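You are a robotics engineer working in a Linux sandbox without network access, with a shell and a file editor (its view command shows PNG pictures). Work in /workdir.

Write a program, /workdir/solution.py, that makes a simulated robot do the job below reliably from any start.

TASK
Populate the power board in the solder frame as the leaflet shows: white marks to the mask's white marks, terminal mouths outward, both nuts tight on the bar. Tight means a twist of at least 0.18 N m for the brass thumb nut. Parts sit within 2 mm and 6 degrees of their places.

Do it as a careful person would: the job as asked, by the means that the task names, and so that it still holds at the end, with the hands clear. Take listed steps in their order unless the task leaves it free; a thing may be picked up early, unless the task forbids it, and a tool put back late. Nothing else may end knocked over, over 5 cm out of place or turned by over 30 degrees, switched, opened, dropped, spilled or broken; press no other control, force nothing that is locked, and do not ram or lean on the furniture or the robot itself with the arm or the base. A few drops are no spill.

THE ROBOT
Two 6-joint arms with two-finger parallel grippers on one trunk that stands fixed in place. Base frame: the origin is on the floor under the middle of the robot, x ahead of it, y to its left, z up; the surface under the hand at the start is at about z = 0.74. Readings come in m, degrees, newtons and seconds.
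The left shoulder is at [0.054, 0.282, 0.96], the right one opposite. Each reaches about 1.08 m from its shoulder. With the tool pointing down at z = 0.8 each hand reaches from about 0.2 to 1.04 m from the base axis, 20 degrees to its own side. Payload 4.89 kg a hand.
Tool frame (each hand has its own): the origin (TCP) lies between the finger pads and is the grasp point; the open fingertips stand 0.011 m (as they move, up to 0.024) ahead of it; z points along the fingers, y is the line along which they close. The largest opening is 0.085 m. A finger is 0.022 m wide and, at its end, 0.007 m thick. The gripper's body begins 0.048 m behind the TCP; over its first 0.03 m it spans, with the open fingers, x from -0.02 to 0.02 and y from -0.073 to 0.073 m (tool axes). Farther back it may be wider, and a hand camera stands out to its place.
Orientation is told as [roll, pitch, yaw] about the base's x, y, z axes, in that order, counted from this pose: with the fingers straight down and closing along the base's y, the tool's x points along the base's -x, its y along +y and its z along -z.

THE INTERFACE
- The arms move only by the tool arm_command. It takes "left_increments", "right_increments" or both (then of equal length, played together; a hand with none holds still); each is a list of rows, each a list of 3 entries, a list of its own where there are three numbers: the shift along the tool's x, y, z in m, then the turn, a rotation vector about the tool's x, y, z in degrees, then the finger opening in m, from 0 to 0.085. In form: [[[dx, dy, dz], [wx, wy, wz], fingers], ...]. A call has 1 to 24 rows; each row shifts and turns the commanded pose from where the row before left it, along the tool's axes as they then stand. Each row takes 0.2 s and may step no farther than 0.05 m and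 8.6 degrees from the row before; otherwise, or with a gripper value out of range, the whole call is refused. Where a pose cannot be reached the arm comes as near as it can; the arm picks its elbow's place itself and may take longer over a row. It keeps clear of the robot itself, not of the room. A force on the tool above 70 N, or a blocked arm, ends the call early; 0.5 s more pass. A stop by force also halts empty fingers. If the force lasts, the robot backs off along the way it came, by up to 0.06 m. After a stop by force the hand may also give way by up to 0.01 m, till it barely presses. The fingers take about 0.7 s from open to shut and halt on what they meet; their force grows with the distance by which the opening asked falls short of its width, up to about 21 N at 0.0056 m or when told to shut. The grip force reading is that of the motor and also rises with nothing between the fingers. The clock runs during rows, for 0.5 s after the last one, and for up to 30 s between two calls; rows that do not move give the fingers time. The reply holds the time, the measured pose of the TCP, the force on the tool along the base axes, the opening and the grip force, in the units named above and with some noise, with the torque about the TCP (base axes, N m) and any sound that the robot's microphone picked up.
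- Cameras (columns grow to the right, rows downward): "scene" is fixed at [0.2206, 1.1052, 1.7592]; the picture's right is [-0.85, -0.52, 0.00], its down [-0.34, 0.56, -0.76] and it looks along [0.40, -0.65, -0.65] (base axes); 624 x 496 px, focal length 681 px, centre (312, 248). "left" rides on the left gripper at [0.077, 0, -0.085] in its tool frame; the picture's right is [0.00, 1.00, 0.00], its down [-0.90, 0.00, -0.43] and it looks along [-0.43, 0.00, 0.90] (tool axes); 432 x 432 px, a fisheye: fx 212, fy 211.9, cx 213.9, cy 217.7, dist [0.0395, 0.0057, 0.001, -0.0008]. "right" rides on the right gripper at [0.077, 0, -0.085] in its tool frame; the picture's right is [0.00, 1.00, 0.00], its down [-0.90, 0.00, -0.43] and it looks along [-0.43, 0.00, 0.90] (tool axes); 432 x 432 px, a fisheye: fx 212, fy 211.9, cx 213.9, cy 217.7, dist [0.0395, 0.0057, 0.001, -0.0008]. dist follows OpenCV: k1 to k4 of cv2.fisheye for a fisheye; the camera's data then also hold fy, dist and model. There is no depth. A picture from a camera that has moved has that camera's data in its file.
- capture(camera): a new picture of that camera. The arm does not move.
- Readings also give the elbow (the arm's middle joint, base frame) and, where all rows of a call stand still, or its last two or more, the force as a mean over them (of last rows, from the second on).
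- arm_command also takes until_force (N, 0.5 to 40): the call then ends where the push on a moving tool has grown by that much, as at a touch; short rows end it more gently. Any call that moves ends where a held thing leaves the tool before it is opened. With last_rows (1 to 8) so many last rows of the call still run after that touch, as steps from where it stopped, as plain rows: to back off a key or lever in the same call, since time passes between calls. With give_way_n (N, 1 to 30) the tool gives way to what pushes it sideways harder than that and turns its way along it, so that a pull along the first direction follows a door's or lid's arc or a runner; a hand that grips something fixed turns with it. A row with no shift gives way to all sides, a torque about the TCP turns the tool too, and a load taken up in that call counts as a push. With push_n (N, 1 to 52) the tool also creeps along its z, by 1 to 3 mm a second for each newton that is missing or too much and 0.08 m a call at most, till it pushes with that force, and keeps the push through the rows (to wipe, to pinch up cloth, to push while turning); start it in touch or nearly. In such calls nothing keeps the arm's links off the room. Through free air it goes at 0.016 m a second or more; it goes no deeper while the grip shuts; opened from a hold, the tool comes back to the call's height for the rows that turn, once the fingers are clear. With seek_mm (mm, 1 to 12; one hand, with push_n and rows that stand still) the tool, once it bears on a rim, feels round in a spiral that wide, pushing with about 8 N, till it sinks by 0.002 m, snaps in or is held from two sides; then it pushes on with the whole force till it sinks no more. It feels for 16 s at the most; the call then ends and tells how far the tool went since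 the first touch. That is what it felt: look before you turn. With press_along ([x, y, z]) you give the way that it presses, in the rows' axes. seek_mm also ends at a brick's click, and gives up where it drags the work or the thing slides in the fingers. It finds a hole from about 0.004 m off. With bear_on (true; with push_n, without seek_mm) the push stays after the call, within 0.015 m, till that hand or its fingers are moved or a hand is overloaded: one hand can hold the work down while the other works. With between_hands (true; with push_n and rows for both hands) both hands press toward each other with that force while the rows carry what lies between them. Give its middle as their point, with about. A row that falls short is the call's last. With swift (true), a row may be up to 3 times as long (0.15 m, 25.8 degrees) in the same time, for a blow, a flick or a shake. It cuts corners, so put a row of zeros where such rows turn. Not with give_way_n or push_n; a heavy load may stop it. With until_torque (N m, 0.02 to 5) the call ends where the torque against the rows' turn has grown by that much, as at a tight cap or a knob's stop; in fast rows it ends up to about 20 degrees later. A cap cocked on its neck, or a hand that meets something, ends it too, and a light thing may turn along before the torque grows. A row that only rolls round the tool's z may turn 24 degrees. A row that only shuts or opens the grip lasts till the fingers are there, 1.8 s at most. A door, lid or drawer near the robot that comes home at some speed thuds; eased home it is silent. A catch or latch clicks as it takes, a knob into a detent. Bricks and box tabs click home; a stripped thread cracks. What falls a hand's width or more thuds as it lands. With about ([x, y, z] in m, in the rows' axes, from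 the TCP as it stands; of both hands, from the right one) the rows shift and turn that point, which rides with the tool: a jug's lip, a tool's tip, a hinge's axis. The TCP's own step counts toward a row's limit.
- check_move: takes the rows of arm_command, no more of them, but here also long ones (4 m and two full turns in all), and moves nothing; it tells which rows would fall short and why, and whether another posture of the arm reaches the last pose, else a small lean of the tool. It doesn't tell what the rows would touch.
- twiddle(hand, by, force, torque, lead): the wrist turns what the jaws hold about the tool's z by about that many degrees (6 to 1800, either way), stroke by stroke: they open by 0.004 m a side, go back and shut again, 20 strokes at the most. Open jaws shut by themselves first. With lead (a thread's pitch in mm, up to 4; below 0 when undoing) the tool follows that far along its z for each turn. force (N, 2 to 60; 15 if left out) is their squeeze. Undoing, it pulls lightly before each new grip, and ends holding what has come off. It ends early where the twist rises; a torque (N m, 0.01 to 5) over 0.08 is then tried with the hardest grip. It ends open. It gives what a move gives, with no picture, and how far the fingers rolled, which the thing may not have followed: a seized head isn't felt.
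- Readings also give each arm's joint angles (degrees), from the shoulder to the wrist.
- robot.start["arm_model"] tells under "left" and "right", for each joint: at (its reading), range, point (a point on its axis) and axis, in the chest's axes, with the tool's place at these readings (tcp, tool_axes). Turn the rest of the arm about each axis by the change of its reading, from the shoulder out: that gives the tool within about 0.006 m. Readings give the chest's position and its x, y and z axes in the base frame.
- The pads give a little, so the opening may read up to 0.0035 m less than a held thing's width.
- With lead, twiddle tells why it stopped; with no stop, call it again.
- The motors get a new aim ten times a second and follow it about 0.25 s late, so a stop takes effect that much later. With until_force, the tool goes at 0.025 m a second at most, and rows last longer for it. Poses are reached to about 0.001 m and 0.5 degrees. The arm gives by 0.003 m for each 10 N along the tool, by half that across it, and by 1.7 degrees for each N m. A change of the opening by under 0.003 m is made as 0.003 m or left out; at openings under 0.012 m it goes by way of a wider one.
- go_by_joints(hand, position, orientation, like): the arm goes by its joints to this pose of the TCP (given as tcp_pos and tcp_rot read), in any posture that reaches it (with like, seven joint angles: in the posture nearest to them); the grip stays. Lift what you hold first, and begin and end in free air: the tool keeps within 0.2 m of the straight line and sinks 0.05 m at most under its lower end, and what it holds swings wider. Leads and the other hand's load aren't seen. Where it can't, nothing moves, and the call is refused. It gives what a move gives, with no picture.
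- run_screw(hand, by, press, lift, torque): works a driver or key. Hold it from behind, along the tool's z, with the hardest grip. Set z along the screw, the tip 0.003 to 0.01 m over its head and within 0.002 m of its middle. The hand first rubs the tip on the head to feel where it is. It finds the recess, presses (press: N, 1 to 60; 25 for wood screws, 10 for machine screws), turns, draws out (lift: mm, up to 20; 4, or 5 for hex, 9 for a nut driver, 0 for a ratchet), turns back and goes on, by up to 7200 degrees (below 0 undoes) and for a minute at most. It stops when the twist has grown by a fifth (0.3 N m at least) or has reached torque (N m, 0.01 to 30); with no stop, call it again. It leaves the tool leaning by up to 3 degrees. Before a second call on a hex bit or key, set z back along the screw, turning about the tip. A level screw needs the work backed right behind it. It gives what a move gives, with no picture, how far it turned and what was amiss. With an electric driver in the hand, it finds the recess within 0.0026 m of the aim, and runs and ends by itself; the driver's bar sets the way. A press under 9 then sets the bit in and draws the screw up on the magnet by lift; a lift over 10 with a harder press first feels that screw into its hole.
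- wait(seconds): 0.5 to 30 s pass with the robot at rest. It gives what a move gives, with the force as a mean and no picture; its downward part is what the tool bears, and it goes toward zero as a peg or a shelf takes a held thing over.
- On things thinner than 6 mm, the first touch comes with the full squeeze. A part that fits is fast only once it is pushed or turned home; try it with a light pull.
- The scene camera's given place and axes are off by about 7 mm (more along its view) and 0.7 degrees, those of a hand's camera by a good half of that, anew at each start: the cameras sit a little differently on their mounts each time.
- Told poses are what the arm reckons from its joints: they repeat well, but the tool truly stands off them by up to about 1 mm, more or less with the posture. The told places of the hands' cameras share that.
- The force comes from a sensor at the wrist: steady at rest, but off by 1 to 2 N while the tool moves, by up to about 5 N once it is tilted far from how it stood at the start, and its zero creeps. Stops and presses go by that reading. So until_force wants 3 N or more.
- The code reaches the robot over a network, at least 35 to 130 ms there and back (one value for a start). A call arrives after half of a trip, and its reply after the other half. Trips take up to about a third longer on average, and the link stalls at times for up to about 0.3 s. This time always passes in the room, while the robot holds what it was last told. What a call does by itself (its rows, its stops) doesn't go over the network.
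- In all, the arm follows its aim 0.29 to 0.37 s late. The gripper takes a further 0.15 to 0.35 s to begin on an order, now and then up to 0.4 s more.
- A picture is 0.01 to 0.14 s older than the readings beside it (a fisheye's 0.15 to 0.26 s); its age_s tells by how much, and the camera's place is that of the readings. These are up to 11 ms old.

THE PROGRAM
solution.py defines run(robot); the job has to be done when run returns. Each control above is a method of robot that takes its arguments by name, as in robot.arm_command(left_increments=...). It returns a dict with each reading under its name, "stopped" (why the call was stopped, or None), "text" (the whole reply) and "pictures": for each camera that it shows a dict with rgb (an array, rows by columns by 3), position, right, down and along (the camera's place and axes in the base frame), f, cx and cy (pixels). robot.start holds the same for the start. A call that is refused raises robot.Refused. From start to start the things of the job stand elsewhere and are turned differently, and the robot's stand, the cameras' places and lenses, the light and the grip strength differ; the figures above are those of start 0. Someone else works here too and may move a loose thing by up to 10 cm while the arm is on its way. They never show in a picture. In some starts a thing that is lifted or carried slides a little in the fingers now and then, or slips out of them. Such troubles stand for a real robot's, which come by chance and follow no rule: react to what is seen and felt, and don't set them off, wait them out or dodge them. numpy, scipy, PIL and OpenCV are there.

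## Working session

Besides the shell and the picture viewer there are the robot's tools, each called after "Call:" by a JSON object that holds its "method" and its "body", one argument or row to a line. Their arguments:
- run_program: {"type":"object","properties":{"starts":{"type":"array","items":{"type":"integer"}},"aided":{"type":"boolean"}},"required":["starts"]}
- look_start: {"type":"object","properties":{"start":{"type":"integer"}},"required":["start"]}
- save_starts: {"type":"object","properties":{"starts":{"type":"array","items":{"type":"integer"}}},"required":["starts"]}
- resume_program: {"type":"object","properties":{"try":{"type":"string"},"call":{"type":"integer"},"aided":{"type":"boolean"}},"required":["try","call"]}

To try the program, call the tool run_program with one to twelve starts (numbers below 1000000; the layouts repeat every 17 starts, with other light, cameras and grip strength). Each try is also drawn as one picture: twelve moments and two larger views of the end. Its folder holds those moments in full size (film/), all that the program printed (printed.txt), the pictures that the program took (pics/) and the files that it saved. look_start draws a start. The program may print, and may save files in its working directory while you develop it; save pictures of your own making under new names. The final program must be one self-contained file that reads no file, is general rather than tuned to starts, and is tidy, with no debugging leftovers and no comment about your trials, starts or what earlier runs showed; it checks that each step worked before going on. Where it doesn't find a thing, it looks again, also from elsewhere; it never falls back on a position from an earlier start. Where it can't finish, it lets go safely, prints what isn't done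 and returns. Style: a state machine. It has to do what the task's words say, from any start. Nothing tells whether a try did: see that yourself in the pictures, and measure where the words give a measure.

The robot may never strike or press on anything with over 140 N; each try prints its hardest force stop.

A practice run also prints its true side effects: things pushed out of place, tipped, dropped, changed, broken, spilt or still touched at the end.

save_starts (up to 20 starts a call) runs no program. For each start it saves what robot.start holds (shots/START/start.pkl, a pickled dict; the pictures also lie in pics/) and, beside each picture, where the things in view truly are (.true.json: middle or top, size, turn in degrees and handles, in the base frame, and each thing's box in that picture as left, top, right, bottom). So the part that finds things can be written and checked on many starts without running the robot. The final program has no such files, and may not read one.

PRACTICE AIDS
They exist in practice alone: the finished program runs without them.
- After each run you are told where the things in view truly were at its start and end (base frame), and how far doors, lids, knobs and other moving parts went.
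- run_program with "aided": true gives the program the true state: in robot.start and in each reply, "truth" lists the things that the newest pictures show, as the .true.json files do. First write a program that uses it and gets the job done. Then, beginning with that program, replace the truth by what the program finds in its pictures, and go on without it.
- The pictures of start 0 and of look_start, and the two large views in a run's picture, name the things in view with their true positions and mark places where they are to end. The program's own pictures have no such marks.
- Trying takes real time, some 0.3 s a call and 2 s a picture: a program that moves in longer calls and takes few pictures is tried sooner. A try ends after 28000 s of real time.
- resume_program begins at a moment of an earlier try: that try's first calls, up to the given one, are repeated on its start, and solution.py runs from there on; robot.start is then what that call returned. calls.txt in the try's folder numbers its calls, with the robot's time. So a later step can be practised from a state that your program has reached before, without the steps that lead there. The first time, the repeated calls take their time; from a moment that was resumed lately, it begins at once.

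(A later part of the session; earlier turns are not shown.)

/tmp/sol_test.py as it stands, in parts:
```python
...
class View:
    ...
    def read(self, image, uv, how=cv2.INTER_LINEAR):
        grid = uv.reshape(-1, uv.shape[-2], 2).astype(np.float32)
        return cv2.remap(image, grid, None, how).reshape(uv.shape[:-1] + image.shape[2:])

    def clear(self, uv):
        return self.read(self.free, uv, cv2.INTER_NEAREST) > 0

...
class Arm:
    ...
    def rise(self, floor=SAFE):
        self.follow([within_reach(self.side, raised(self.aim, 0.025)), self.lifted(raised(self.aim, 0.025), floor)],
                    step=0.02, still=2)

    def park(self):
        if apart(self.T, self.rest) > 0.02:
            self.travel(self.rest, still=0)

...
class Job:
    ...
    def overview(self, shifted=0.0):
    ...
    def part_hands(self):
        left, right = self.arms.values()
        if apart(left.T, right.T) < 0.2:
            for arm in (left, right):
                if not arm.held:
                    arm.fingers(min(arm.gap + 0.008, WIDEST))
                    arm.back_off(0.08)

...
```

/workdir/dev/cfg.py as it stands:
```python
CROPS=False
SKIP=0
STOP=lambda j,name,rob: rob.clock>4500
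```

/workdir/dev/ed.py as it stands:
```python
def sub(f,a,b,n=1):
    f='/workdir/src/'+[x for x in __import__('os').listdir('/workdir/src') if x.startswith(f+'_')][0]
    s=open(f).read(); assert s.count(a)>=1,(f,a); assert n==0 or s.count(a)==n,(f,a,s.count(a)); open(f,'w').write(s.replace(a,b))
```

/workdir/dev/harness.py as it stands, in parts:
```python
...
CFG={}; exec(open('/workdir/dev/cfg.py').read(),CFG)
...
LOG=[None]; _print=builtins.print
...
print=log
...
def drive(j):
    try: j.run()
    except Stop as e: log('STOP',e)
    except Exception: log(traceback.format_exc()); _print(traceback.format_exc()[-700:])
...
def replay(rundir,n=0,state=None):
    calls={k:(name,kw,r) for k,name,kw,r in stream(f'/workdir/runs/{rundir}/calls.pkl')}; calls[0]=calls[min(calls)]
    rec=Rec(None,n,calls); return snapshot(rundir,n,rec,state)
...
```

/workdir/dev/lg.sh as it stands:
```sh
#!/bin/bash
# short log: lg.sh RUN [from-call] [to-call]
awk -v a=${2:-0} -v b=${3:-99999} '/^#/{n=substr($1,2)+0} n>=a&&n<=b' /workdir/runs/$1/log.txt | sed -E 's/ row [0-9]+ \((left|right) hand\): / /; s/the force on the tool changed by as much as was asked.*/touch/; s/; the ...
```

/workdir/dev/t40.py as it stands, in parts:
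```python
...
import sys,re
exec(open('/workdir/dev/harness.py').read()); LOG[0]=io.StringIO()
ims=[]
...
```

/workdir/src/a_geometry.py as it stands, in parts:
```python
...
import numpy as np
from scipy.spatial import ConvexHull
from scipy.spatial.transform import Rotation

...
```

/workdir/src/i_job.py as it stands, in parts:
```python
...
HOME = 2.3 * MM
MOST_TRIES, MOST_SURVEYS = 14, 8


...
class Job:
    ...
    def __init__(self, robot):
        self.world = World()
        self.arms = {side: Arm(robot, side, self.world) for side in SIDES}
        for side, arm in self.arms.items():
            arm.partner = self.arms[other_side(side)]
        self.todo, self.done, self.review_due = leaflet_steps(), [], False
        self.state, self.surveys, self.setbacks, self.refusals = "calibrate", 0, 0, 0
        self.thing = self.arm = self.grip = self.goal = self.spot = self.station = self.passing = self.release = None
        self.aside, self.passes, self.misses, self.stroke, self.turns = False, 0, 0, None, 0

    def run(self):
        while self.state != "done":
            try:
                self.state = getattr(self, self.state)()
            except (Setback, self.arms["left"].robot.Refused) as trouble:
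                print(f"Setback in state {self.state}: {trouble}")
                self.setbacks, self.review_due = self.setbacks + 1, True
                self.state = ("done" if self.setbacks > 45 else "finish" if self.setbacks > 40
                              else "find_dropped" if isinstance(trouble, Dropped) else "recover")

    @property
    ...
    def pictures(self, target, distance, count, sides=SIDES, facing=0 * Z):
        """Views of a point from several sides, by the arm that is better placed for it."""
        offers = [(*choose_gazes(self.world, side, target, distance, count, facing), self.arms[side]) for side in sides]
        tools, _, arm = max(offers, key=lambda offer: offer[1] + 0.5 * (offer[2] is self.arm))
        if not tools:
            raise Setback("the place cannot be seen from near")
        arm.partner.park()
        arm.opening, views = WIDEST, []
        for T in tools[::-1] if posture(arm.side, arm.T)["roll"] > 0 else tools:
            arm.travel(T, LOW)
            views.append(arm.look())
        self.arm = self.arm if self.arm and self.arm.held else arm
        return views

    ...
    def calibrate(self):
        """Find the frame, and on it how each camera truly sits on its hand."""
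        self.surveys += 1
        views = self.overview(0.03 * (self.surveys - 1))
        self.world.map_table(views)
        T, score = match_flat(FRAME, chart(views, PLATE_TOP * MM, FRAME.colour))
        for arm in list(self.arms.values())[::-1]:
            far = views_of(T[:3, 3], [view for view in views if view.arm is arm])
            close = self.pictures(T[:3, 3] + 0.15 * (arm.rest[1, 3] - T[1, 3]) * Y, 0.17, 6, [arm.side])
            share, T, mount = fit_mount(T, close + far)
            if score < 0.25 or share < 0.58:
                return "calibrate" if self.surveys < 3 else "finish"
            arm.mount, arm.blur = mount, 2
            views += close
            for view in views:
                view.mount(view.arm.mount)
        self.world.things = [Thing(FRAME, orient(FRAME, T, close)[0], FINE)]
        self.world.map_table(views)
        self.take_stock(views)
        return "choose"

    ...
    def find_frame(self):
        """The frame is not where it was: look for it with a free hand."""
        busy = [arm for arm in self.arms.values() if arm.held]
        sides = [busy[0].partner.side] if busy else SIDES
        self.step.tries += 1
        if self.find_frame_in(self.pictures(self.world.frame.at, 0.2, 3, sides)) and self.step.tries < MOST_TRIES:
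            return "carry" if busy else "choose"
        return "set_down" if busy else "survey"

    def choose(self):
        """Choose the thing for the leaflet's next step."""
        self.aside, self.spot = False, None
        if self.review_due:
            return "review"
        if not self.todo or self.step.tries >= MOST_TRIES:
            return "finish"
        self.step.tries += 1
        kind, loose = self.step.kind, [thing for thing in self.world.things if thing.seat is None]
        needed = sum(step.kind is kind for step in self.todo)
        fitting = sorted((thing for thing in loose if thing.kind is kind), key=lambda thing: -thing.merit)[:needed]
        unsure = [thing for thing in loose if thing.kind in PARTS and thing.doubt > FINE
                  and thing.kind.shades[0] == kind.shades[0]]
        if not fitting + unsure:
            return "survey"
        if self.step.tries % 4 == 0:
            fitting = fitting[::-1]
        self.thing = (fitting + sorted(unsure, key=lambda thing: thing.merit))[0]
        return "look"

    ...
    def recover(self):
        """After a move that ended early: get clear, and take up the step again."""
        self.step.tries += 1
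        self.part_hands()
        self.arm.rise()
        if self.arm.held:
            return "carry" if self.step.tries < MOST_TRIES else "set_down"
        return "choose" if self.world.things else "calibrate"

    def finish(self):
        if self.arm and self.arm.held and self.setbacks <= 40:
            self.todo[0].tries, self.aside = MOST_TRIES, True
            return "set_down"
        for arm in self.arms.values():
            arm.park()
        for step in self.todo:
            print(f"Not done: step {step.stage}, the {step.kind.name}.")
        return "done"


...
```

```bash
cd /workdir; sh dev/lg.sh 043_start103 179 200 | cut -c1-175; echo ....; sh dev/lg.sh 043_start103 428 530 | cut -c1-175; echo ....; sh dev/lg.sh 043_start103 685 806 | cut -c1-175
```

```text
#179 t417 LOOK big
 identify black [610. 516.] big@[604. 514. 753.] z[-0.95 0.32 0.] x[0.31 0.93 0.21] m1.55 s0.3
 plan left tilt 16 w [25.] merit [1.34] spot None
#191 t450 PICK big
 confirm True [0.1 0. -0.1]
 feel short -0.2
 shut True gap 25.2 width 25.0 F [1.1 -0.7 0.6]
 fit_grip left 1 share 0.94 move [-0.5 0. 0.1] [0.1 3.3 -0.2] gap 25.2
#198 t463 SET_DOWN big
#198 t463 PUT_ASIDE big
 fit_grip left 1 share 0.89 move [-0. 0. -0.1] [0. 0.1 0.] gap 24.8
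 feel short 4.0 3.0
....
#428 t939 LOOK purple
 identify purple [800. 618.] purple@[799. 619. 750.] z[-0.77 -0.63 0.] x[0.63 -0.77 -0.09] m1.81 s0.8
 plan left tilt 0 w [18.] merit [0.86] spot None
#436 t956 PICK purple
 confirm True [-0.3 -0. 0.2]
 feel short -0.1
 shut True gap 18.0 width 18.0 F [0. 0.5 0.9]
 fit_grip left 1 share 0.82 move [-0.2 -0. -0.1] [8. 0.2 -0.] gap 18.0
#443 t973 HAND_OVER purple
 fit_grip left 2 share 0.81 move [-0.1 -0. -0.1] [2. 0.2 -0.] off [0.5 -0.2 0.2] gap 18.0
 feel short 0.4 3.5
 shut True gap 18.0 width 18.0 F [2.4 -4.7 -0.1]
 fit_grip right 2 share 0.81 move [0.6 -0.6 0.6] [2. 0. 4.6] off [-0.6 0.4 -0.4] gap 18.0
#457 t998 PUT_IN purple
 fit_grip right 1 share 0.81 move [1. 0.4 -1.1] [-0.5 2.7 -0.9] gap 18.0
 fit_large mask 1 0.86 [0.5 1.3 2.] yaw -0.07
 feel short 8.8
 feel short 7.3 8.0
 feel short 7.6
 feel short 7.6
 feel short 6.2
 feel short 7.4
 feel short 7.4
 feel short 6.8
 seat True off [-0.2 -0.2 0.2] F [-0.3 0.8 6.5] tilt 18
#477 t1044 CHECK purple
 fit_large mask 3 0.64 [0.7 0.1 1.2] yaw -0.15
 sits 3 None [0. 0. 0.] [0. 0. 0.] s0.77
#483 t1052 LOOK purple
 plan left tilt 30 w [18.] merit [1.21] spot None
#492 t1073 PICK purple
 feel short 0.3
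 shut True gap 18.4 width 18.0 F [-1. 1.2 1.5]
 fit_grip left 1 share 0.66 move [-0.6 0.3 -1.8] [2.8 0.2 5.3] gap 18.4
#498 t1088 HAND_OVER purple
 fit_grip left 2 share 0.57 move [-0.3 -0.1 -0.5] [1.4 0.3 2.6] off [-0.3 -0.4 0.] gap 18.4
 feel short 0.3 3.5
 shut False gap 20.0 width 18.0 F [3.8 -5.3 0.6]
#509 t1114 INSPECT purple
 fit_grip left 2 share 0.83 move [-2.2 -0.5 0.1] [3.5 16.1 3.6] off [0.5 0.6 0.1] gap 18.0
#517 t1131 HAND_OVER purple
 fit_grip left 2 share 0.90 move [0. -0. -0.] [116.8 -60. -123.1] off [-0.3 -0.1 0.1] gap 18.0
#524 t1148 SET_DOWN purple
#524 t1148 PUT_ASIDE purple
 fit_grip left 1 share 0.98 move [-0. 0. -0.] [-0. 0. 0.] gap 18.0
 feel short 4.1 3.0
#530 t1164 LOOK purple
 fit_large foam 4 0.87 [0. -1. 1.3] yaw 0.13
 identify purple [806. -34.] purple@[805. -36. 750.] z[0.33 -0.94 -0.] x[0.94 0.33 -0.02] m1.85 s0.4
....
#685 t1473 LOOK relay
 fit_large foam 4 0.76 [1.8 -0.3 0.7] yaw 0.04
 identify black [700. 346.] relay@[698. 344. 748.] z[-0.66 -0.75 -0.] x[0.75 -0.66 0.] m1.80 s1.0
 plan left tilt 1 w [29.] merit [1.34] spot [760. -10. 747.2]
#695 t1496 PICK relay
 confirm True [0.5 0.2 -0.1]
 feel short -0.0
 shut True gap 29.2 width 29.0 F [0.1 0.5 0.6]
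 fit_grip left 1 share 0.95 move [-1.1 0. 0.7] [0.1 2.5 -0.2] gap 29.2
#702 t1518 PUT_ASIDE relay
 fit_grip left 1 share 1.00 move [-0. 0. -0.] [0. -0. -0.] gap 29.2
 feel short 2.9 3.0
#708 t1533 LOOK relay
 identify black [768. -10.] relay@[761. -9. 748.] z[0.19 0.98 0.] x[-0.98 0.19 0.] m1.65 s0.9
 plan right tilt 0 w [29.] merit [1.42] spot None
#717 t1562 PICK relay
 confirm True [0.7 0.4 -0.1]
 feel short -0.2
 shut True gap 29.2 width 29.0 F [0.1 -0.1 0.]
 fit_grip right 1 share 1.00 move [-1.1 0. 2.1] [-0.4 7.1 0.4] gap 29.2
#724 t1574 HAND_OVER relay
 fit_grip right 2 share 0.87 move [0.7 -0. -0.9] [0.1 3.5 -0.1] off [0.4 -0.4 1.2] gap 29.2
 feel short -0.3 3.5
 shut False gap 15.6 width 14.0 F [-2.7 2.4 0.8]
#735 t1599 INSPECT relay
 fit_grip right 2 share 1.00 move [1. -0. -0.4] [0. -29.8 -0.1] gap 28.8
#744 t1620 SET_DOWN relay
#744 t1620 PUT_ASIDE relay
 fit_grip right 1 share 0.92 move [-0. -0. -0.] [0. -0. -0.] gap 28.8
 feel short 6.1 3.0
#751 t1640 LOOK relay
 identify black [752. -10.] relay@[751. -10. 747.] z[-0.88 0.48 -0.] x[-0.48 -0.88 -0.] m1.56 s0.7
 plan right tilt 2 w [29.] merit [1.42] spot None
#759 t1656 PICK relay
 confirm True [0.4 -0. -0.3]
 feel short -0.4
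 shut True gap 28.8 width 29.0 F [0.2 -0.5 0.3]
 fit_grip right 1 share 1.00 move [-1.9 -0.3 2.3] [0.1 -1.5 -0.3] gap 28.8
#766 t1675 HAND_OVER relay
 fit_grip right 2 share 0.72 move [0. 0. 0.] [0. -0. -0.] off [-0.5 0.8 -0.8] gap 28.8
 feel short 9.1 3.5
#776 t1698 INSPECT relay
 fit_grip right 2 share 0.93 move [-0.1 0. -0.1] [0. 0. 0.] off [0.5 0.7 1.4] gap 28.8
#784 t1714 HAND_OVER relay
 fit_grip right 2 share 0.84 move [-0. -0. -0.] [0. 0. -0.] off [0. -0.3 0.5] gap 28.8
 feel short 0.0 3.5
 shut True gap 14.4 width 14.0 F [-0.3 0.5 4.]
 fit_grip left 2 share 0.93 move [-1.1 -0.5 -1.9] [0.5 -0.5 -0.4] off [0.1 0.9 0.2] gap 14.4
#799 t1739 PUT_IN relay
 fit_grip left 1 share 0.84 move [0. 0. 0.] [0. 0. 0.] gap 14.0
 fit_large mask 1 0.82 [-1.3 -0.2 -0.3] yaw 0.14
 feel short 2.8
 seat True off [0.8 -0.6 1.3] F [-0.3 0.1 1.3] tilt 1
#805 t1752 CHECK relay
 fit_large mask 1 0.83 [0.1 -0. -0.2] yaw 0.09
 sits 1 0.3mm 1.2deg [-0. 0.6 1.1] [0.3 -0.1 1.3] s0.52
Step 7: the relay is in its place.
#806 t1752 LOOK relay
 identify black [650. 68.] relay@[647. 67. 756.] z[-0. -0. 1.] x[-0.97 -0.24 -0.] m1.82 s0.6
```

```bash
cd /workdir; grep -l Traceback runs/*/log.txt | tr '\n' ' '; cat src/h_grips.py
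```

```text
runs/014_start0/log.txt 

# ---------------------------------------------------------------- choosing grips

NO_WAY = -99.0
PICK_PLAY, PLACE_PLAY, NUT_OPENING, SHOVE = 5 * MM, 2.5 * MM, 34 * MM, 40 * MM


@lru_cache
def gripper_points(width, play):
    """Points on the edges of a gripper that stands open by play around a thing of this width."""
    points = []
    for k, piece in enumerate(gripper_pieces(width + play)):
        faces = ConvexHull(piece).simplices
        for a, b in {tuple(sorted(pair)) for pair in np.vstack([faces[:, :2], faces[:, 1:], faces[:, ::2]])}:
            if k < 2 and min(piece[a, 2], piece[b, 2]) < piece[:, 2].max() and np.any(piece[a, :2] != piece[b, :2]):
                continue
            step = 0.0025 if k < 4 else 0.008 if k < 11 else 0.02
            points.append(np.linspace(piece[a], piece[b], int(np.linalg.norm(piece[a] - piece[b]) / step) + 2))
    points = np.vstack(points) + (tip_reach(width) - tip_reach(width + play)) * Z
    return points[np.unique(np.round(points / (1.2 * MM)), axis=0, return_index=True)[1]]


@lru_cache
def gripper_boxes(width):
    """Middles and half sizes of boxes that hold the gripper as it comes, shuts, opens and leaves."""
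    boxes = []
    for k, (shut, wide) in enumerate(zip(gripper_pieces(width), gripper_pieces(width + 8 * MM))):
        both, margin = np.vstack([shut, wide, wide - 0.025 * Z]), (0.7 if k < 4 else 3) * MM
        boxes.append([(both.max(0) + both.min(0)) / 2, np.ptp(both, axis=0) / 2 + margin])
    return np.array(boxes, np.float32).transpose(1, 0, 2)


def grippers_clear(steps, width, other_width, count=None, spare=0.0):
    """For a stack of poses of one gripper in the frame of another: do their first pieces stay apart?"""
    def parted(R, t, mine, theirs):
        centres, sizes = theirs[0] @ R.transpose(0, 2, 1) + t[:, None], theirs[1] @ abs(R).transpose(0, 2, 1)
        return (abs(centres[:, None] - mine[0][:, None]) > sizes[:, None] + mine[1][:, None] + spare).any(3)

    a, b = gripper_boxes(width)[:, :count], gripper_boxes(other_width)[:, :count]
    R, t = steps[:, :3, :3].astype(np.float32), steps[:, :3, 3].astype(np.float32)
    back = parted(R.transpose(0, 2, 1), -np.einsum("nij,ni->nj", R, t), b, a)
    return (parted(R, t, a, b) | back.transpose(0, 2, 1)).all((1, 2))


class Grips:
    """Ways to hold a thing: tool poses in its frame, the width between the pads, and how firm the hold is.

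    With rake, the tool stands that far off the thing's middle, and the shutting fingers draw the thing in.
    """

    def __init__(self, tools, widths, merits, rake=0.0):
        self.tools, self.widths, self.merits, self.rake = np.array(tools), np.array(widths), np.array(merits), rake

    def __getitem__(self, chosen):
        return Grips(self.tools[chosen], self.widths[chosen], self.merits[chosen], self.rake)

    def raking(self, rake):
        return Grips(np.concatenate([self.tools @ shift(0, way * rake, 0) for way in (1, -1)]),
                     np.tile(self.widths, 2), np.tile(self.merits, 2), rake)


def contact_patch(solid, closing, up):
    """Points of the face that a pad bears on, moved to the solid's middle plane."""
    across, depth = np.cross(up, closing), solid @ closing
    face = solid[depth > depth.max() - 0.45 * MM] @ np.array([across, up]).T
    grid = block(np.arange(-24, 24.1), np.arange(-23.5, 40), [0])[:, :2] * MM + [face[:, 0].mean(), 0]
    grid = grid[inside(face, grid, 0.2 * MM)]
    return grid[:, :1] * across + grid[:, 1:] * up + (depth.max() + depth.min()) / 2 * closing


def pad_depth(points, tools, width):
    """For a stack of tool poses: how far within the pads' outline these points lie."""
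    p = np.einsum("npi,nij->npj", points - tools[:, None, :3, 3], tools[:, :3, :3])
    behind = tip_reach(width) - p[..., 2]
    return np.minimum.reduce([11 * MM - abs(p[..., 0]), behind, 37 * MM - behind])


def hold_merit(patch, tools, width):
    """For a stack of tool poses: how well the pads hold this patch against turning and pushing."""
    depth = pad_depth(patch, tools, width)
    weight = (depth > MM) + 1e-9
    middle = weight @ patch / weight.sum(1)[:, None]
    spread = np.sqrt(np.sum(weight * np.sum((patch - middle[:, None]) ** 2, 2), 1) / weight.sum(1))
    lever = np.linalg.norm((middle - patch.mean(0))[:, :2], axis=1)
    deep = 0.5 * np.minimum(depth.max(1) / (8 * MM), 1) + 0.4 * (np.minimum(depth.max(1) / (11 * MM), 1) - 1)
    merit = np.minimum(spread / (4.5 * MM), 1) + deep - lever / (25 * MM)
    return np.where((depth.max(1) > 3.5 * MM) & (spread > 1.8 * MM), merit, NO_WAY)


@lru_cache
def grips_of(kind, endwise):
    """The grips on a kind's sides, or those on its top and its leads."""
    tools, widths, merits, up = [], [], [], Y if endwise else Z
    tilts = range(-180, 180, 15) if kind in PARTS else range(-50, 51, 10)
    for closing, solid in kind.ends if endwise else kind.faces:
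        width, patch = round(float(np.ptp(solid @ closing)), 4), contact_patch(solid, closing, up)
        width = next((known for known in set(widths) if abs(known - width) < 0.5 * MM), width)
        poses = []
        for tilt in tilts:
            T = axes(closing, -up, patch.mean(0)) @ turn(Y, tilt)
            first = put(inv(T), patch)[:, 2].min() - 0.5 * MM - tip_reach(width)
            poses += [T @ shift(aside * MM, 0, first + depth * MM)
                      for aside in range(-16, 17, 4) for depth in (5, 7.5, 10, 13, 16, 20, 25)]
        poses = np.array(poses)
        merit = hold_merit(patch, poses, width)
        if endwise:
            leads = np.array([[x, y, 0] for x, y in kind.leads]) * MM * (not kind.round)
            merit[pad_depth(leads, poses, width).max(1) < 2.5 * MM] = NO_WAY
        poses, merit = poses[merit > 0], merit[merit > 0]
        poses, merit = np.concatenate([poses, poses @ turn(Z, 180)]), np.tile(merit, 2)
        for other in kind.solids[:1] if kind is BAR else kind.solids:
            if not inside(other, patch.mean(0)[None])[0]:
                corners = np.vstack(gripper_pieces(width)) if kind in LARGE else gripper_points(width, 0.0)[::2]
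                points = put_each(poses, corners)
                clear = (points[..., 2].min(1) > other[:, 2].max() + 3 * MM if kind in LARGE
                         else ~inside(other, points, 0.2 * MM).any(1))
                poses, merit = poses[clear], merit[clear]
        tools, widths, merits = tools + list(poses), widths + [width] * len(poses), merits + list(merit)
    if kind.borders:
        tools = np.array(tools)
        stripe_shows = np.clip(1.5 * unit(tools[:, :2, :3] @ LENS)[:, 0], -1, 0) * (tools[:, 2, 2] < -0.55)
        merits = merits - 0.3 * stripe_shows - 0.15
    return all_round(Grips(tools, widths, merits)) if kind is BAR else Grips(tools, widths, merits)


def all_round(grips):
    """The grips on the bar's middle, and the like from its other sides and between its pads."""
    tips = grips.tools[:, :3, :3] @ (tip_reach(grips.widths[0]) * Z) + grips.tools[:, :3, 3]
    plain = grips[(abs(tips[:, 0]) < 3 * MM) & (grips.tools[:, 2, 2] < -0.85)]
    sets = [(grips, 0, 0)] + [(plain, x * MM, roll) for roll in (0, 90, 180, 270)
                              for x in ((0, -50, 50) if roll else (-50, -35, 35, 50))]
    return Grips(np.concatenate([shift(x, 0, 0) @ turn(X, roll) @ some.tools for some, x, roll in sets]),
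                 np.concatenate([some.widths - 6 * MM * (roll % 180 > 0) for some, _, roll in sets]),
                 np.concatenate([some.merits - 12 * abs(x) for some, x, _ in sets]))


def grips_for(thing, endwise=False):
    """The grips of its kind; on a round thing that lies, so turned that some of them close level."""
    grips, up = grips_of(thing.kind, endwise), thing.T[2, :3]
    if not thing.kind.borders or abs(up[2]) > 0.9:
        return grips
    return Grips(turn(Z, np.degrees(np.arctan2(up[1], up[0]))) @ grips.tools, grips.widths, grips.merits)


def last_resorts(thing):
    """Sets of grips for a part that no plain grip can take: by its ends, and raking it in."""
    sides, ends = grips_for(thing), [grips_for(thing, True)] if thing.kind.ends else []
    return ends + [grips.raking(rake * MM) for rake in (10, 19) for grips in [sides] + ends]


def ease(side, tools):
    """For a stack of tool poses: up to 0 the more easily the arm takes them, NO_WAY if it cannot."""
    q = posture(side, tools)
    value = (np.minimum(q["spare"] / 0.03, 1) - 1) * 0.25 - (q["roll"] / 166) ** 4 * 0.2 - (q["swing"] / 72) ** 4 * 0.3
    return np.where(reaches(side, tools), value, NO_WAY)


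def rate(side, T, grips, relief, play, enough):
    """How good each grip is for taking or leaving a thing at pose T; enough is the room that would do."""
    tools = T @ grips.tools
    tilt = np.degrees(np.arccos(np.clip(-tools[:, 2, 2], -1, 1)))
    value = np.full(len(tools), NO_WAY)
    k = np.flatnonzero(tilt < 56)
    value[k] = (grips.merits[k] - 0.8 * (tilt[k] / 45) ** 2 - 0.6 * abs(tools[k, 2, 1]) * (T[2, 2] < 0.9)
                + np.minimum(ease(side, tools[k]), ease(side, raised(tools[k], 0.03))))
    for width in np.unique(grips.widths):
        points = gripper_points(width, play)
        for sample in (points[points[:, 2] > points[:, 2].max() - MM], points[::7], points) if relief else ():
            k = np.flatnonzero((value > NO_WAY / 2) & (grips.widths == width))
            room = np.concatenate([relief.room(tools[part], sample) for part in np.array_split(k, len(k) // 800 + 1)])
            value[k] += np.where(room > 0, (np.minimum(room / enough, 1) - 1) * (sample is points), NO_WAY)
    return value


def rate_pick(side, thing, grips, relief):
    """How good each grip is for taking a thing. Over a tray, the other hand must be able to hold that down."""
    value = np.min([rate(side, thing.T, grips, relief, PICK_PLAY + more, 4 * MM)
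                    for more in {0.0, grips.rake, 2 * grips.rake}], 0)
    if relief.world.tray_of(thing):
        tools = thing.T @ grips.tools
        value[tools[:, 1, 2] * (1 if side == "left" else -1) > 0.2] = NO_WAY
        pin = plan_pin(relief.world, other_side(side), thing, tools[np.argmax(value)], grips.widths[np.argmax(value)])
        value += 4 * min(pin[1] - 0.5, 0) if pin else NO_WAY
    return value


def rate_place(side, goals, grips, relief, sink=1.2 * MM, play=PLACE_PLAY):
    """For each grip, the value of the best of these equally good goals, and which that is.

    sink and play are what is kept in hand for a grip that turns out deeper or wider than it was meant.
    """
    values = np.array([rate(side, raised(goal, -sink), grips, relief, play, 2 * MM) for goal in goals])
    return values.max(0), values.argmax(0)


def meeting(kind, left, right, station):
    """Given both tools' poses in a held thing's frame: its easiest pose over the station, or None."""
    down, across = unit(left[:3, 2] + right[:3, 2]), unit(right[:3, 2] - left[:3, 2])
    poses = np.array([turn(Z, a) @ turn(Y, b) @ turn(X, c) @ axes(Y, -Z) @ inv(axes(across, down))
                      for a in (0, 20, -20, 40, -40) for b in (0, 20, -20, 40, -40) for c in (0, 15, -15)])
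    corners = np.vstack([put(tool, np.vstack(gripper_pieces(0.04))) for tool in (left, right)] + [kind.corners])
    poses[:, :3, 3] = station
    poses[:, 2, 3] = SAFE - (poses[:, 2, :3] @ corners.T).min(1)
    value = -0.003 * np.array([angle_between(poses[0], T) for T in poses]) - 3 * (poses[:, 2, 3] - SAFE)
    for side, tool in zip(SIDES, (left, right)):
        value += np.minimum(ease(side, poses @ tool), ease(side, poses @ tool @ shift(0, 0, -0.09)))
    return poses[np.argmax(value)] if value.max() > NO_WAY / 2 else None


def spread_sample(values, count):
    """Indices of usable values: all of the best ones, and ever fewer of the rest."""
    order = np.argsort(-values)[:np.sum(values > NO_WAY / 2)]
    return order[np.unique((np.linspace(0, 1, count) ** 2 * (len(order) - 1)).astype(int))] if len(order) else order


def best_handover(kind, side, giving, give_values, taking, take_values, station, spare=0.0):
    """The best pair of grips for passing a thing from this side's hand to the other: (value, give, take, pose)."""
    givers = spread_sample(give_values, 260)
    takers = spread_sample(take_values, 260 if len(givers) > 20 else 3000)
    a, b = (index.ravel() for index in np.meshgrid(givers, takers))
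    facing = np.sum(giving.tools[a, :3, 2] * taking.tools[b, :3, 2], 1)
    value = give_values[a] + take_values[b] - 0.4 * facing ** 2
    order = np.argsort(-value)
    order = order[(facing[order] < 0.58) & (facing[order] > -0.72)]
    tries = 0
    for chunk in np.array_split(order, len(order) // 1500 + 1):
        steps = np.linalg.inv(giving.tools[a[chunk]]) @ taking.tools[b[chunk]]
        widths = np.c_[giving.widths[a[chunk]], taking.widths[b[chunk]]]
        clear = np.ones(len(chunk), bool)
        for pair in np.unique(widths, axis=0):
            for count in (4, None):
                k = clear & (widths == pair).all(1)
                clear[k] = grippers_clear(steps[k], *pair, count, spare)
        for k in chunk[clear]:
            tools = [giving.tools[a[k]], taking.tools[b[k]]]
            T, tries = meeting(kind, *(tools if side == "left" else tools[::-1]), station), tries + 1
            if T is not None:
                return value[k], a[k], b[k], T
            if tries > 60:
                return None
    return None


def other_side(side):
    return SIDES[side == "left"]


def plan_carry(world, thing, grips, goals, station=None, sink=1.2 * MM):
    """The best first grip for bringing a thing to one of the goals: (value, side, grip), or None.

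    With a station, the thing may be passed from hand to hand there.
    """
    here, there = Relief(world, thing.at, thing), Relief(world, goals[0][:3, 3], thing)
    picks = {side: rate_pick(side, thing, grips, here) for side in SIDES}
    places = {side: rate_place(side, goals, grips, there, sink)[0] for side in SIDES}
    plans = []
    for side in SIDES:
        direct = picks[side] + places[side]
        plans.append((direct.max(), side, np.argmax(direct)))
        if station is not None:
            pair = best_handover(thing.kind, side, grips, picks[side], grips, places[other_side(side)], station, MM)
            plans += [(pair[0] - 0.7, side, pair[1])] if pair else []
    value, side, k = max(plans)
    return (value, side, grips[[k]]) if value > NO_WAY / 2 else None


def open_space(world, skip):
    """A chart of how far each cell is from the table's edge and from the things on it."""
    free = world.table.astype(np.uint8)
    for thing in world.things:
        if thing not in skip:
            paint(free, thing.T, thing.kind.corners, 0)
    return cv2.distanceTransform(free, cv2.DIST_L2, 5) * CHART_STEP


def middle_ground(world):
    """A chart that is up to 0 the better both arms reach a cell from above, and the farther it is from the edge."""
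    beyond = sum(np.maximum(np.linalg.norm(CHART_GRID - HIP[:2] * [1, s], axis=-1) - 0.84, 0) for s in (1, -1))
    return 6 * (np.minimum(open_space(world, world.things) - 0.16, 0) - beyond)


def choose_station(world):
    """A place that both arms reach and where a part that slips lands on the table, off the frame."""
    points = chart_points(0.0)
    space = open_space(world, [thing for thing in world.things if thing.kind is not FRAME])
    value = np.minimum(space, 0.08) * 12 + middle_ground(world) - 2.5 * abs(points[..., 1])
    return points[np.unravel_index(np.argmax(value), CHART_SHAPE)]


def resting_spots(world, kind, lie, skip, count=1200):
    """Poses, turned from lie about the upright, at which a thing lies free; and how good each is."""
    small, space = kind in PARTS, open_space(world, skip)
    corners = put(pose(lie[:3, :3]), kind.corners)
    rim = along_loop(corners[hull_order(corners[:, :2])] * [1, 1, 0], 0.008)[0]
    cells = chart_points(0.0)[::5, ::5][space[::5, ::5] > 0.008]
    liking = (middle_ground(world)[chart_cells(cells)] * (1 if small else 0.2)
              - np.linalg.norm((cells - lie[:3, 3])[:, :2], axis=1))
    turns = np.array([turn(Z, yaw) for yaw in range(0, 360, 30 if small else 15)])
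    room = np.array([space[chart_cells(cells[:, None] + put(T, np.vstack([rim, rim * 0.7, rim * 0.35])))].min(1)
                     for T in turns])
    k, cell = np.nonzero(room > 0.005)
    values = np.minimum(room[k, cell] / (0.03 if small else 0.015), 1) + liking[cell]
    best = np.argsort(-values)[:count * 3:3]
    poses = turns[k[best]] @ lie
    poses[:, :3, 3] = cells[cell[best]] - corners[:, 2].min() * Z
    return poses, values[best]


def best_reach(side, poses, grips, values):
    """For a stack of poses of a thing: the best value that this arm gets there with one of these grips."""
    k = spread_sample(values, 40)
    tools = poses[:, None] @ grips.tools[k]
    return np.max(values[k] + ease(side, tools), 1, initial=NO_WAY)


def plan_shift(world, thing, grips, goals=(), station=None, least=NO_WAY):
    """A free spot to put a thing down first, from which it can be brought to a goal with a value above the least:
    (spot, plan), or None."""
    here = Relief(world, thing.at, thing)
    picks = {side: rate_pick(side, thing, grips, here) for side in SIDES}
    if max(values.max() for values in picks.values()) < NO_WAY / 2:
        return None
    poses, values = resting_spots(world, thing.kind, thing.T, [thing] * (thing.kind in LARGE))
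    values = values + np.maximum(*(best_reach(side, poses, grips, picks[side]) for side in SIDES))
    if goals and thing.kind in LARGE:
        there = Relief(world, goals[0][:3, 3], thing)
        ends = {side: rate_place(side, goals, grips, there)[0] for side in SIDES}
        values = values + np.maximum(*(best_reach(side, poses, grips, ends[side]) for side in SIDES))
    was, tried = thing.T, []
    for spot in poses[np.argsort(-values)[:np.sum(values > NO_WAY / 2)]]:
        if len(tried) < 6 and all(apart(spot, T) > 0.03 or angle_between(spot, T) > 40 for T in tried):
            tried.append(spot)
            plan, thing.T = plan_carry(world, thing, grips, [spot], sink=-MM), spot
            onward = plan and goals and plan_carry(world, thing, grips_for(thing), goals, station)
            thing.T = was
            if plan and not goals or onward and onward[0] > least:
                return spot, plan
    return None


def fists(yaw_step, tilts):
    """Poses of a shut gripper whose fingertips are at the origin."""
    return np.array([turn(Z, yaw) @ turn(Y, tilt) @ pose(HAND_DOWN) @ turn(Z, roll) @ shift(0, 0, -tip_reach(0.0))
                     for yaw in range(0, 360, yaw_step) for tilt in tilts for roll in (0, 90, 180, 270)])


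def plan_shove(world, thing):
    """How shut fingers can push a thing toward the open: (side, tool pose beside it, their shift), or None."""
    relief, corners = Relief(world, thing.at, thing), put(thing.T, np.vstack(thing.kind.solids))
    rim, way = along_loop(corners[hull_order(corners[:, :2])] * [1, 1, 0], 0.006, 2 * MM)
    rim, inward = rim + (thing.at[2] - 3 * MM) * Z, np.cross(way, Z)
    inward *= np.sign(np.sum(inward * (thing.at - rim), 1))[:, None]
    inland, hands, points = open_space(world, world.things), fists(15, (0, 15, 30)), gripper_points(0.0, 0.0)[::2]

    def rooms(margin, step):
        return relief.room(np.array([shift(point) for point in rim - margin * inward + step]), np.zeros((1, 3)))

    gains = np.array([rooms(0.009, step).mean(dtype=float) - rooms(0.009, 0.0).mean(dtype=float)
                      if behind > 0.003 and inland[chart_cells(thing.at + step)] > 0.03
                      and min(rooms(-0.003, share * step).min() for share in (0.3, 0.6, 1)) > 0 else 0
                      for step, behind in zip(SHOVE * inward, rooms(0.017, 0.0))])
    for k in np.argsort(-gains)[:np.sum(gains > 0)]:
        step, start = (SHOVE + 0.006) * inward[k], rim[k] - 0.017 * inward[k]
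        tools = np.concatenate([shift(start + aside * MM * way[k]) @ hands for aside in (0, 6, -6)])
        tools = tools[abs(inward[k] @ tools[:, :3, :2]).max(1) > 0.97]
        before, after = Relief(world, start), Relief(world, start, thing)
        room = np.min([before.room(tools, points)] + [after.room(shift(share * step) @ tools, points)
                                                      for share in (0.5, 1)], 0)
        values = [np.where(room > 0, np.minimum(ease(side, tools), ease(side, shift(step) @ tools))
                           + 100 * np.minimum(room, 0.004) - tools[:, 2, 2], NO_WAY) for side in SIDES]
        if np.max(values) > NO_WAY / 2:
            side, best = divmod(np.argmax(values), len(tools))
            return SIDES[side], tools[best], step
    return None


def plan_pin(world, side, thing, tool, width):
    """How this side's shut fingers hold down the tray of a part that the other hand's tool draws out:
    (tool pose, the share of its push that holds against the pull), or None."""
    tray = world.tray_of(thing)
    half = FOAM.corners.max(0)
    spots = block(*(np.linspace(-1, 1, n) * (size - 0.012) for n, size in zip((14, 9), half)), [half[2]])
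    part = put(inv(tray.T), thing.at)
    levers = np.min([(half + way * spots) / np.maximum(half + way * part, MM) for way in (1, -1)], 0)[:, :2].min(1)
    hands = fists(20, (20, 35, 50))
    tools = np.array([shift(spot) for spot in put(tray.T, spots)])[:, None] @ hands
    wrists = [posture(arm, T)["centre"] for arm, T in ((side, tools), (other_side(side), tool))]
    apart_y = (wrists[0] - wrists[1])[..., 1] * (1 if side == "left" else -1)
    value = (np.log(np.minimum(levers, 0.7))[:, None] + 0.6 * tools[..., 2, 2] ** 2 + np.where(apart_y > 0.2, 0, NO_WAY)
             + np.minimum(ease(side, tools), ease(side, tools @ shift(0, 0, -0.08)))).ravel()
    best = np.argsort(-value)[:np.sum(value > NO_WAY / 2)]
    relief = Relief(world, tray.at, tray)
    for chunk in np.array_split(best, len(best) // 300 + 1):
        poses = tools.reshape(-1, 4, 4)[chunk]
        free = relief.room(poses, gripper_points(0.0, 0.0)) > 3 * MM
        for lift in (0.0, 0.03):
            free &= grippers_clear(inv(raised(tool, lift)) @ poses, width, 0.0, None, 0.008)
        if free.any():
            return poses[free][0], levers[chunk[free][0] // len(hands)]
    return None


def plan_stroke(world, side, nut):
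    """The longest run of tool poses, 10 degrees apart, in which this arm can turn a nut clockwise on its stud."""
    relief, best = Relief(world, nut.at, nut), []
    for tilt in (0, 10, -10, 20, -20, 30, -30):
        grip = axes(Y, -Z) @ turn(Y, tilt) @ shift(0, 0, 3.5 * MM - tip_reach(0.025))
        tools = np.array([flat(*nut.at, yaw_of(nut.T) - yaw) @ grip for yaw in range(0, 720, 10)])
        usable = reaches(side, raised(tools, -THREAD)) & reaches(side, raised(tools, 0.015))
        usable &= relief.room(raised(tools, -THREAD), gripper_points(0.025, NUT_OPENING - 0.025)) > 0
        roll, run = posture(side, tools)["roll"], []
        for k, T in enumerate(tools):
            run = run + [T] if usable[k] and (abs(roll[k] - roll[k - 1]) < 90 if run else k % 3 == 0) else []
            best = run if len(run) > len(best) + 3 * (tilt != 0) else best
    return np.array(best[:(len(best) - 1) // 3 * 3 + 1])


def choose_gazes(world, side, target, distance, count, facing=0 * Z):
    """Tool poses that show a point from well spread sides, in the order of the wrist's roll; and their worth."""
    choices = np.array(list(product(range(-180, 180, 20), (-25, -10, 5, 20, 32, 44), distance * np.array([1, 1.2, 1.5]),
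                                    (-0.75, 0, 0.75))))
    tools = np.array([gaze(target, *choice) for choice in choices])
    points, rays = gripper_points(WIDEST, 0.0)[::3], unit(tools[:, :3, :3] @ LENS + tools[:, :3, 3] - target)
    value = (ease(side, tools) - abs(np.degrees(np.arccos(rays[:, 2])) - 38) / 45
             - 1.2 * (choices[:, 2] / distance - 1) - 0.4 * abs(choices[:, 3]))
    low = (tools[:, 2, :3] @ points.T).min(1) + tools[:, 2, 3]
    value[(low < LOW) | (world.leaflet_room(put_each(tools, points)).min(1) < 0.012)] = NO_WAY
    tops = world.heights([thing for thing in world.things if thing.kind in LARGE or thing.distance(target) > 0])
    sights = (target + block((-0.007, 0.007), (-0.007, 0.007), [0])[:, None, None]
              + rays[:, None] * np.arange(0.012, 0.08, 0.004)[:, None])
    value += 3 * rays @ facing - 2 * (tops[chart_cells(sights)] > sights[..., 2] - TABLE).any(2).mean(0)
    chosen, spread, worth = [], np.ones(len(tools)), 0.0
    while len(chosen) < count and value.max() > NO_WAY / 2:
        chosen.append(np.argmax(value + 2.2 * spread))
        worth += 3 + value[chosen[-1]] + 2.2 * spread[chosen[-1]]
        spread = np.minimum(spread, np.linalg.norm(rays - rays[chosen[-1]], axis=1) * (count / 3.3))
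        value[chosen[-1]] = NO_WAY
    return sorted(tools[chosen], key=lambda T: posture(side, T)["roll"]), worth
```

```bash
cd /workdir; grep -h -n '#\|"""' src/b_*.py src/c_*.py src/d_*.py src/e_*.py | cut -c1-170; grep -n -i "start\b.*[0-9]\|trial\|debug\|open(\|truth\|earlier" src/*.py | head -20
```

```text
2:# ---------------------------------------------------------------- the arms and the grippers
19:    """Inverse kinematics for a stack of tool poses: the joints that matter, the reach to spare and the
20:    height of the wrist's underside."""
46:    """How far the fingertips stand ahead of the TCP at this opening."""
60:    """The gripper as convex pieces (their corners in the tool frame); the two pads come first."""
2:# ---------------------------------------------------------------- pictures and outline fitting
10:    """Evenly spread points on a closed line, and the line's direction at each."""
23:    """The corners of a convex body that make up its outline, in order."""
32:    """A convex body, told by its corners; its edges in a picture are its outline."""
44:    """The edge of a plate or of a hole in it; levels are the (outward step, height) of its profile."""
74:    """From -1 to 1: how surely each pixel of a balanced picture has one of the named colours.
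77:    """
101:    """One picture of a hand camera with its pose, and the part of it that nothing blocks."""
121:        """The same picture, as if the camera had been carried along by this step."""
128:        """The logs of the table's red and blue over its green, and its green, as this camera shows them."""
139:        """Scale the colours so that the table gets its standard colour."""
144:        """A picture-sized map: "light", its log "shade", "ridge" (thin light lines) or the evidence for colours."""
160:        """Where points given in the camera's frame show."""
173:        """The same view with the pixels of these convex bodies marked as blocked."""
192:        """Search across each model edge for the picture's edge: (points, normals, offsets, number sought)."""
217:    """Fit parameters so that the model's edges meet the pictures' edges.
221:    """
3:# ---------------------------------------------------------------- what the things look like (sizes in mm)
20:    """A sign of how a thing is turned: some spots are lighter than others by about step (below 0: are not)."""
28:        """For a stack of poses: near 1 where the sign shows, below 0 where it should show and does not."""
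47:    """A white stripe on a round thing, about its -x: on a ring of spots it spans half degrees to either side."""
58:        """Like a cue's, for a pose in all TURNS."""
84:    """A straight border of white print: its ends, the way out of the white, and its face's normal."""
91:        """For a stack of poses: from 0 to 1, how sharply the picture steps from white to dark along the border."""
120:    """A sort of thing.
128:    """
206:# The frame's axes: x along its length, y away from the posts, z up from the table.
213:# The leaflet's step, the part, the middle of its window, and the turn that brings mark to mark or mouth outward.
3:# ---------------------------------------------------------------- finding things in pictures
14:    """The (row, column) of the table chart under each point."""
20:    """The evidence for a colour at some height over the table, from all views; steep views count most."""
35:    """Fill the outline of a convex body, seen from above, into a chart."""
48:    """The level pose at which some solids best cover the evidence and others stay off it, and how well (up to 1)."""
71:    """Where a large flat thing (its first solids) lies on a chart of its colour, but for a half turn."""
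78:    """Rough poses of the bar near a point, however it leans: along the line through what is blue in all views."""
99:    """The pose, shifted and turned about its own origin by a small step along the outer axes."""
104:    """Fit a pose to the edges, free by about play (m) along and lean (rad) about the base's axes."""
111:    """Of the poses with this outline, the one that the cues speak for, and by how much over any unlike one."""
146:    """The ways a part may lie or lean: rotations, leans, the origin's height, and voxels just in and outside it."""
160:    """How well a part, in each of its postures, fills the space near a point that has its colour in all views."""
177:        """The score and the pose at the best of these cells for posture k, its foot between two heights."""
190:        """Of these poses, each with its best shift: the unlike ones whose outlines suit the pictures best."""
200:        """Rough poses at which the part lies flat on the floor or on the ground beside it, or stands on its leads."""
208:        """Rough poses at which the part may lean on something as high as the ground."""
217:    """How far apart the surfaces of a part at two poses lie at most."""
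223:    """For each view (and each shift of the part), from -1 to 1: does its colour fill its outline and end there?"""
236:    """The best pose of a part of this kind near a point, and its merit (above 1 for a good fit).
239:    """
src/c_fitting.py:131:        tint, found, green = np.log(sample[:, ::2] / sample[:, 1:2]), start, 185.0
src/d_kinds.py:87:        self.points, self.outward, self.normal = np.linspace(start, end, 16) * MM, outward, normal
src/e_finding.py:183:        score = (self.fill.take(start + self.within[k] @ self.strides, mode="clip").mean(1)
src/e_finding.py:184:                 - 0.5 * self.spill.take(start + self.without[k] @ self.strides, mode="clip").mean(1))
src/f_world.py:52:        return share, level(start @ twist(x), 0.0), twist(x[6:])
src/f_world.py:170:            fits.append((share + 0.5 * signs + 0.1 * (start is starts[0]), share, T))
src/f_world.py:218:            start = nudged(thing.T, np.r_[0, 0, lift * MM, np.radians(lean) * around(float(way))])
src/f_world.py:219:            other, more = refine(kind, start, outlines, 2 * MM, 0.1)
src/g_arm.py:125:        if angle_between(start, goal) * shares[0] > ROW_TURN or angle_between(start, goal) > ROW_TURN * length / 0.005:
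src/g_arm.py:127:        self.send([between(start, goal, share) for share in shares], still=1, until_force=force)
src/g_arm.py:128:        return float((goal[:3, 3] - self.T[:3, 3]) @ unit(goal[:3, 3] - start[:3, 3]))
src/g_arm.py:168:        n = int(max(apart(start, end) / (0.85 * ROW_STEP), 1.1 * angle_between(start, end) / ROW_TURN,
src/g_arm.py:173:                                 between(start, end, share)[:3, 3]), floor)
src/h_grips.py:364:        step, start = (SHOVE + 0.006) * inward[k], rim[k] - 0.017 * inward[k]
src/h_grips.py:365:        tools = np.concatenate([shift(start + aside * MM * way[k]) @ hands for aside in (0, 6, -6)])
src/i_job.py:454:                arm.follow([raised(axis @ turn(Z, yaw) @ inv(axis) @ start, 0.5 * MM)])
```

```bash
cd /workdir; python3 - <<'P'
exec(open('/workdir/dev/ed.py').read())
sub('a','from scipy.spatial import ConvexHull\n','from scipy.spatial import ConvexHull, QhullError\n')
sub('i','''MOST_TRIES, MOST_SURVEYS = 14, 8
''','''MOST_TRIES, MOST_SURVEYS, MOST_SETBACKS = 14, 8, 80
NO_FIT = (ValueError, IndexError, QhullError, cv2.error)
''')
sub('i','''        self.thing = self.arm = self.grip = self.goal = self.spot = self.station = self.passing = self.release = None
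''','''        self.arm = self.arms["left"]
        self.thing = self.grip = self.goal = self.spot = self.station = self.passing = self.release = None
''')
sub('i','''        while self.state != "done":
            try:
                self.state = getattr(self, self.state)()
            except (Setback, self.arms["left"].robot.Refused) as trouble:
                print(f"Setback in state {self.state}: {trouble}")
                self.setbacks, self.review_due = self.setbacks + 1, True
                self.state = ("done" if self.setbacks > 45 else "finish" if self.setbacks > 40
                              else "find_dropped" if isinstance(trouble, Dropped) else "recover")
''','''        while self.state != "done" and self.setbacks < MOST_SETBACKS:
            try:
                self.state = getattr(self, self.state)()
            except (Setback, self.arm.robot.Refused, *NO_FIT) as trouble:
                print(f"Setback in state {self.state}: {trouble}")
                self.setbacks, self.review_due = self.setbacks + 1, True
                self.state = "find_dropped" if isinstance(trouble, Dropped) else "recover"
        for step in self.todo:
            print(f"Not done: step {step.stage}, the {step.kind.name}.")
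''')
sub('i','''        self.arm = self.arm if self.arm and self.arm.held else arm
''','''        self.arm = self.arm if self.arm.held else arm
''')
sub('i','''        self.surveys += 1
        views = self.overview(0.03 * (self.surveys - 1))
''','''        self.surveys += 1
        if self.surveys > MOST_SURVEYS / 2:
            return "finish"
        views = self.overview(0.03 * (self.surveys - 1))
''')
sub('i','''                return "calibrate" if self.surveys < 3 else "finish"
''','''                return "calibrate"
''')
sub('i','''        if self.review_due:
            return "review"
        if not self.todo or self.step.tries >= MOST_TRIES:
            return "finish"
''','''        if self.todo and self.step.tries >= MOST_TRIES:
            return "finish"
        if self.review_due or not self.todo:
            return "review" if self.review_due else "finish"
''')
sub('i','''        self.step.tries += 1
        self.part_hands()
        self.arm.rise()
''','''        if self.todo:
            self.step.tries += 1
        self.part_hands()
        self.arm.rise()
''')
sub('i','''        return "choose" if self.world.things else "calibrate"

    def finish(self):
        if self.arm and self.arm.held and self.setbacks <= 40:
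            self.todo[0].tries, self.aside = MOST_TRIES, True
            return "set_down"
        for arm in self.arms.values():
            arm.park()
        for step in self.todo:
            print(f"Not done: step {step.stage}, the {step.kind.name}.")
        return "done"
''','''        return "calibrate" if self.station is None else "choose"

    def finish(self):
        """Leave on the table whatever is still in a hand, and take both hands clear."""
        if self.arm.held:
            self.step.tries, self.aside = MOST_TRIES, True
            return "set_down"
        for arm in self.arms.values():
            arm.park()
        return "done"
''')
P
cat > /tmp/full.py <<'P'
# replay a whole recorded run from call 0 with the current source; report where it diverges
exec(open('/workdir/dev/harness.py').read()); LOG[0]=io.StringIO()
import sys; CFG.pop('STOP')
rd=sys.argv[1]; n=int(sys.argv[2]); j=replay(rd,n,*sys.argv[3:4]); t=time.time(); drive(j)
_print('\n'.join(l[:150] for l in LOG[0].getvalue().split('\n') if l.startswith(('Step','Set','STOP','Not','The','Trace')) or 'Error' in l),'\nend',j.state,j.arm.robot.n,time.time()-t)
P
python3 /tmp/full.py 043_start107 668 choose
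```

```text
Step 8: the bar is in its place.
The nut holds a twist of 0.49 N m after 6.1 turns.
Step 9: the nut is in its place.
The nut holds a twist of 0.46 N m after 6.1 turns.
Step 9: the nut is in its place. 
end done 925 51.19583749771118
```

```bash
cd /workdir; sed -n 100,127p src/c_fitting.py; sed -n 214,251p src/c_fitting.py
```

```text
class View:
    """One picture of a hand camera with its pose, and the part of it that nothing blocks."""

    def __init__(self, picture, mount=np.eye(4)):
        self.rgb = picture["rgb"].astype(np.float32)
        self.maps = {}
        u, _, vt = np.linalg.svd(np.array([picture[k] for k in ("right", "down", "along")], float).T)
        self.told = pose(u @ vt, picture["position"])
        self.focal = float(picture["f"]), float(picture["fy"])
        self.middle = float(picture["cx"]), float(picture["cy"])
        self.bend = [float(k) for k in picture["dist"]]
        self.free = np.zeros(self.rgb.shape[:2], np.uint8)
        cv2.circle(self.free, tuple(np.round(self.middle).astype(int)), int(self.focal[0] * 1.08), 1, -1)
        self.free[:4] = self.free[-4:] = self.free[:, :4] = self.free[:, -4:] = 0
        self.mount(mount)

    def mount(self, correction):
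        self.T = self.told @ correction
        self.eye = self.T[:3, 3]

    def moved(self, step):
        """The same picture, as if the camera had been carried along by this step."""
        other = copy.copy(self)
        other.told = step @ self.told
        other.mount(inv(self.told) @ self.T)
        return other

    def table_tint(self, start, widths):


def fit_outline(views, pieces, place, spread, reaches_px=(5, 3, 2, 1.5), mount=None):
    """Fit parameters so that the model's edges meet the pictures' edges.

    place(x, k) is the model's pose for view k and spread the prior deviation of each parameter;
    mount(x), if given, is the camera's correction. Returns x and the share of edge points that agree.
    """
    spread = np.asarray(spread, float)
    x, share = np.zeros(len(spread)), 0.0

    def camera(view, x):
        return view.T if mount is None else view.told @ mount(x)

    def misfit(x):
        return np.concatenate([np.sum(view.pixels(put(inv(camera(view, x)) @ place(x, k), points)) * normal, 1) - level
                               for k, (view, (points, normal, level)) in enumerate(zip(views, found))])

    for reach in reaches_px:
        found, sought = [], 0
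        for k, view in enumerate(views):
            T = view.T @ inv(camera(view, x)) @ place(x, k)
            hits = [view.find_edges(T, piece, reach) for piece in pieces]
            found.append([np.concatenate([hit[i] for hit in hits]) for i in range(3)])
            sought += sum(hit[3] for hit in hits)
        r = misfit(x)
        if len(r) < 8:
            return x, 0.0
        slope = np.stack([(misfit(x + 1e-5 * e) - r) / 1e-5 for e in np.eye(len(x))], 1)
        step = np.zeros(len(x))
        for width in np.geomspace(0.6 * reach, max(0.2 * reach, 0.4), 8):
            weight = 0.7 / (1 + ((r + slope @ step) / width) ** 2) ** 2 / width ** 2
            step = -np.linalg.solve(slope.T @ (weight[:, None] * slope) + np.diag(spread ** -2.0),
                                    slope.T @ (weight * r) + x * spread ** -2.0)
        x = x + step
        share = np.sum(abs(misfit(x)) < 0.7) / max(sought, 1)
    return x, share
```

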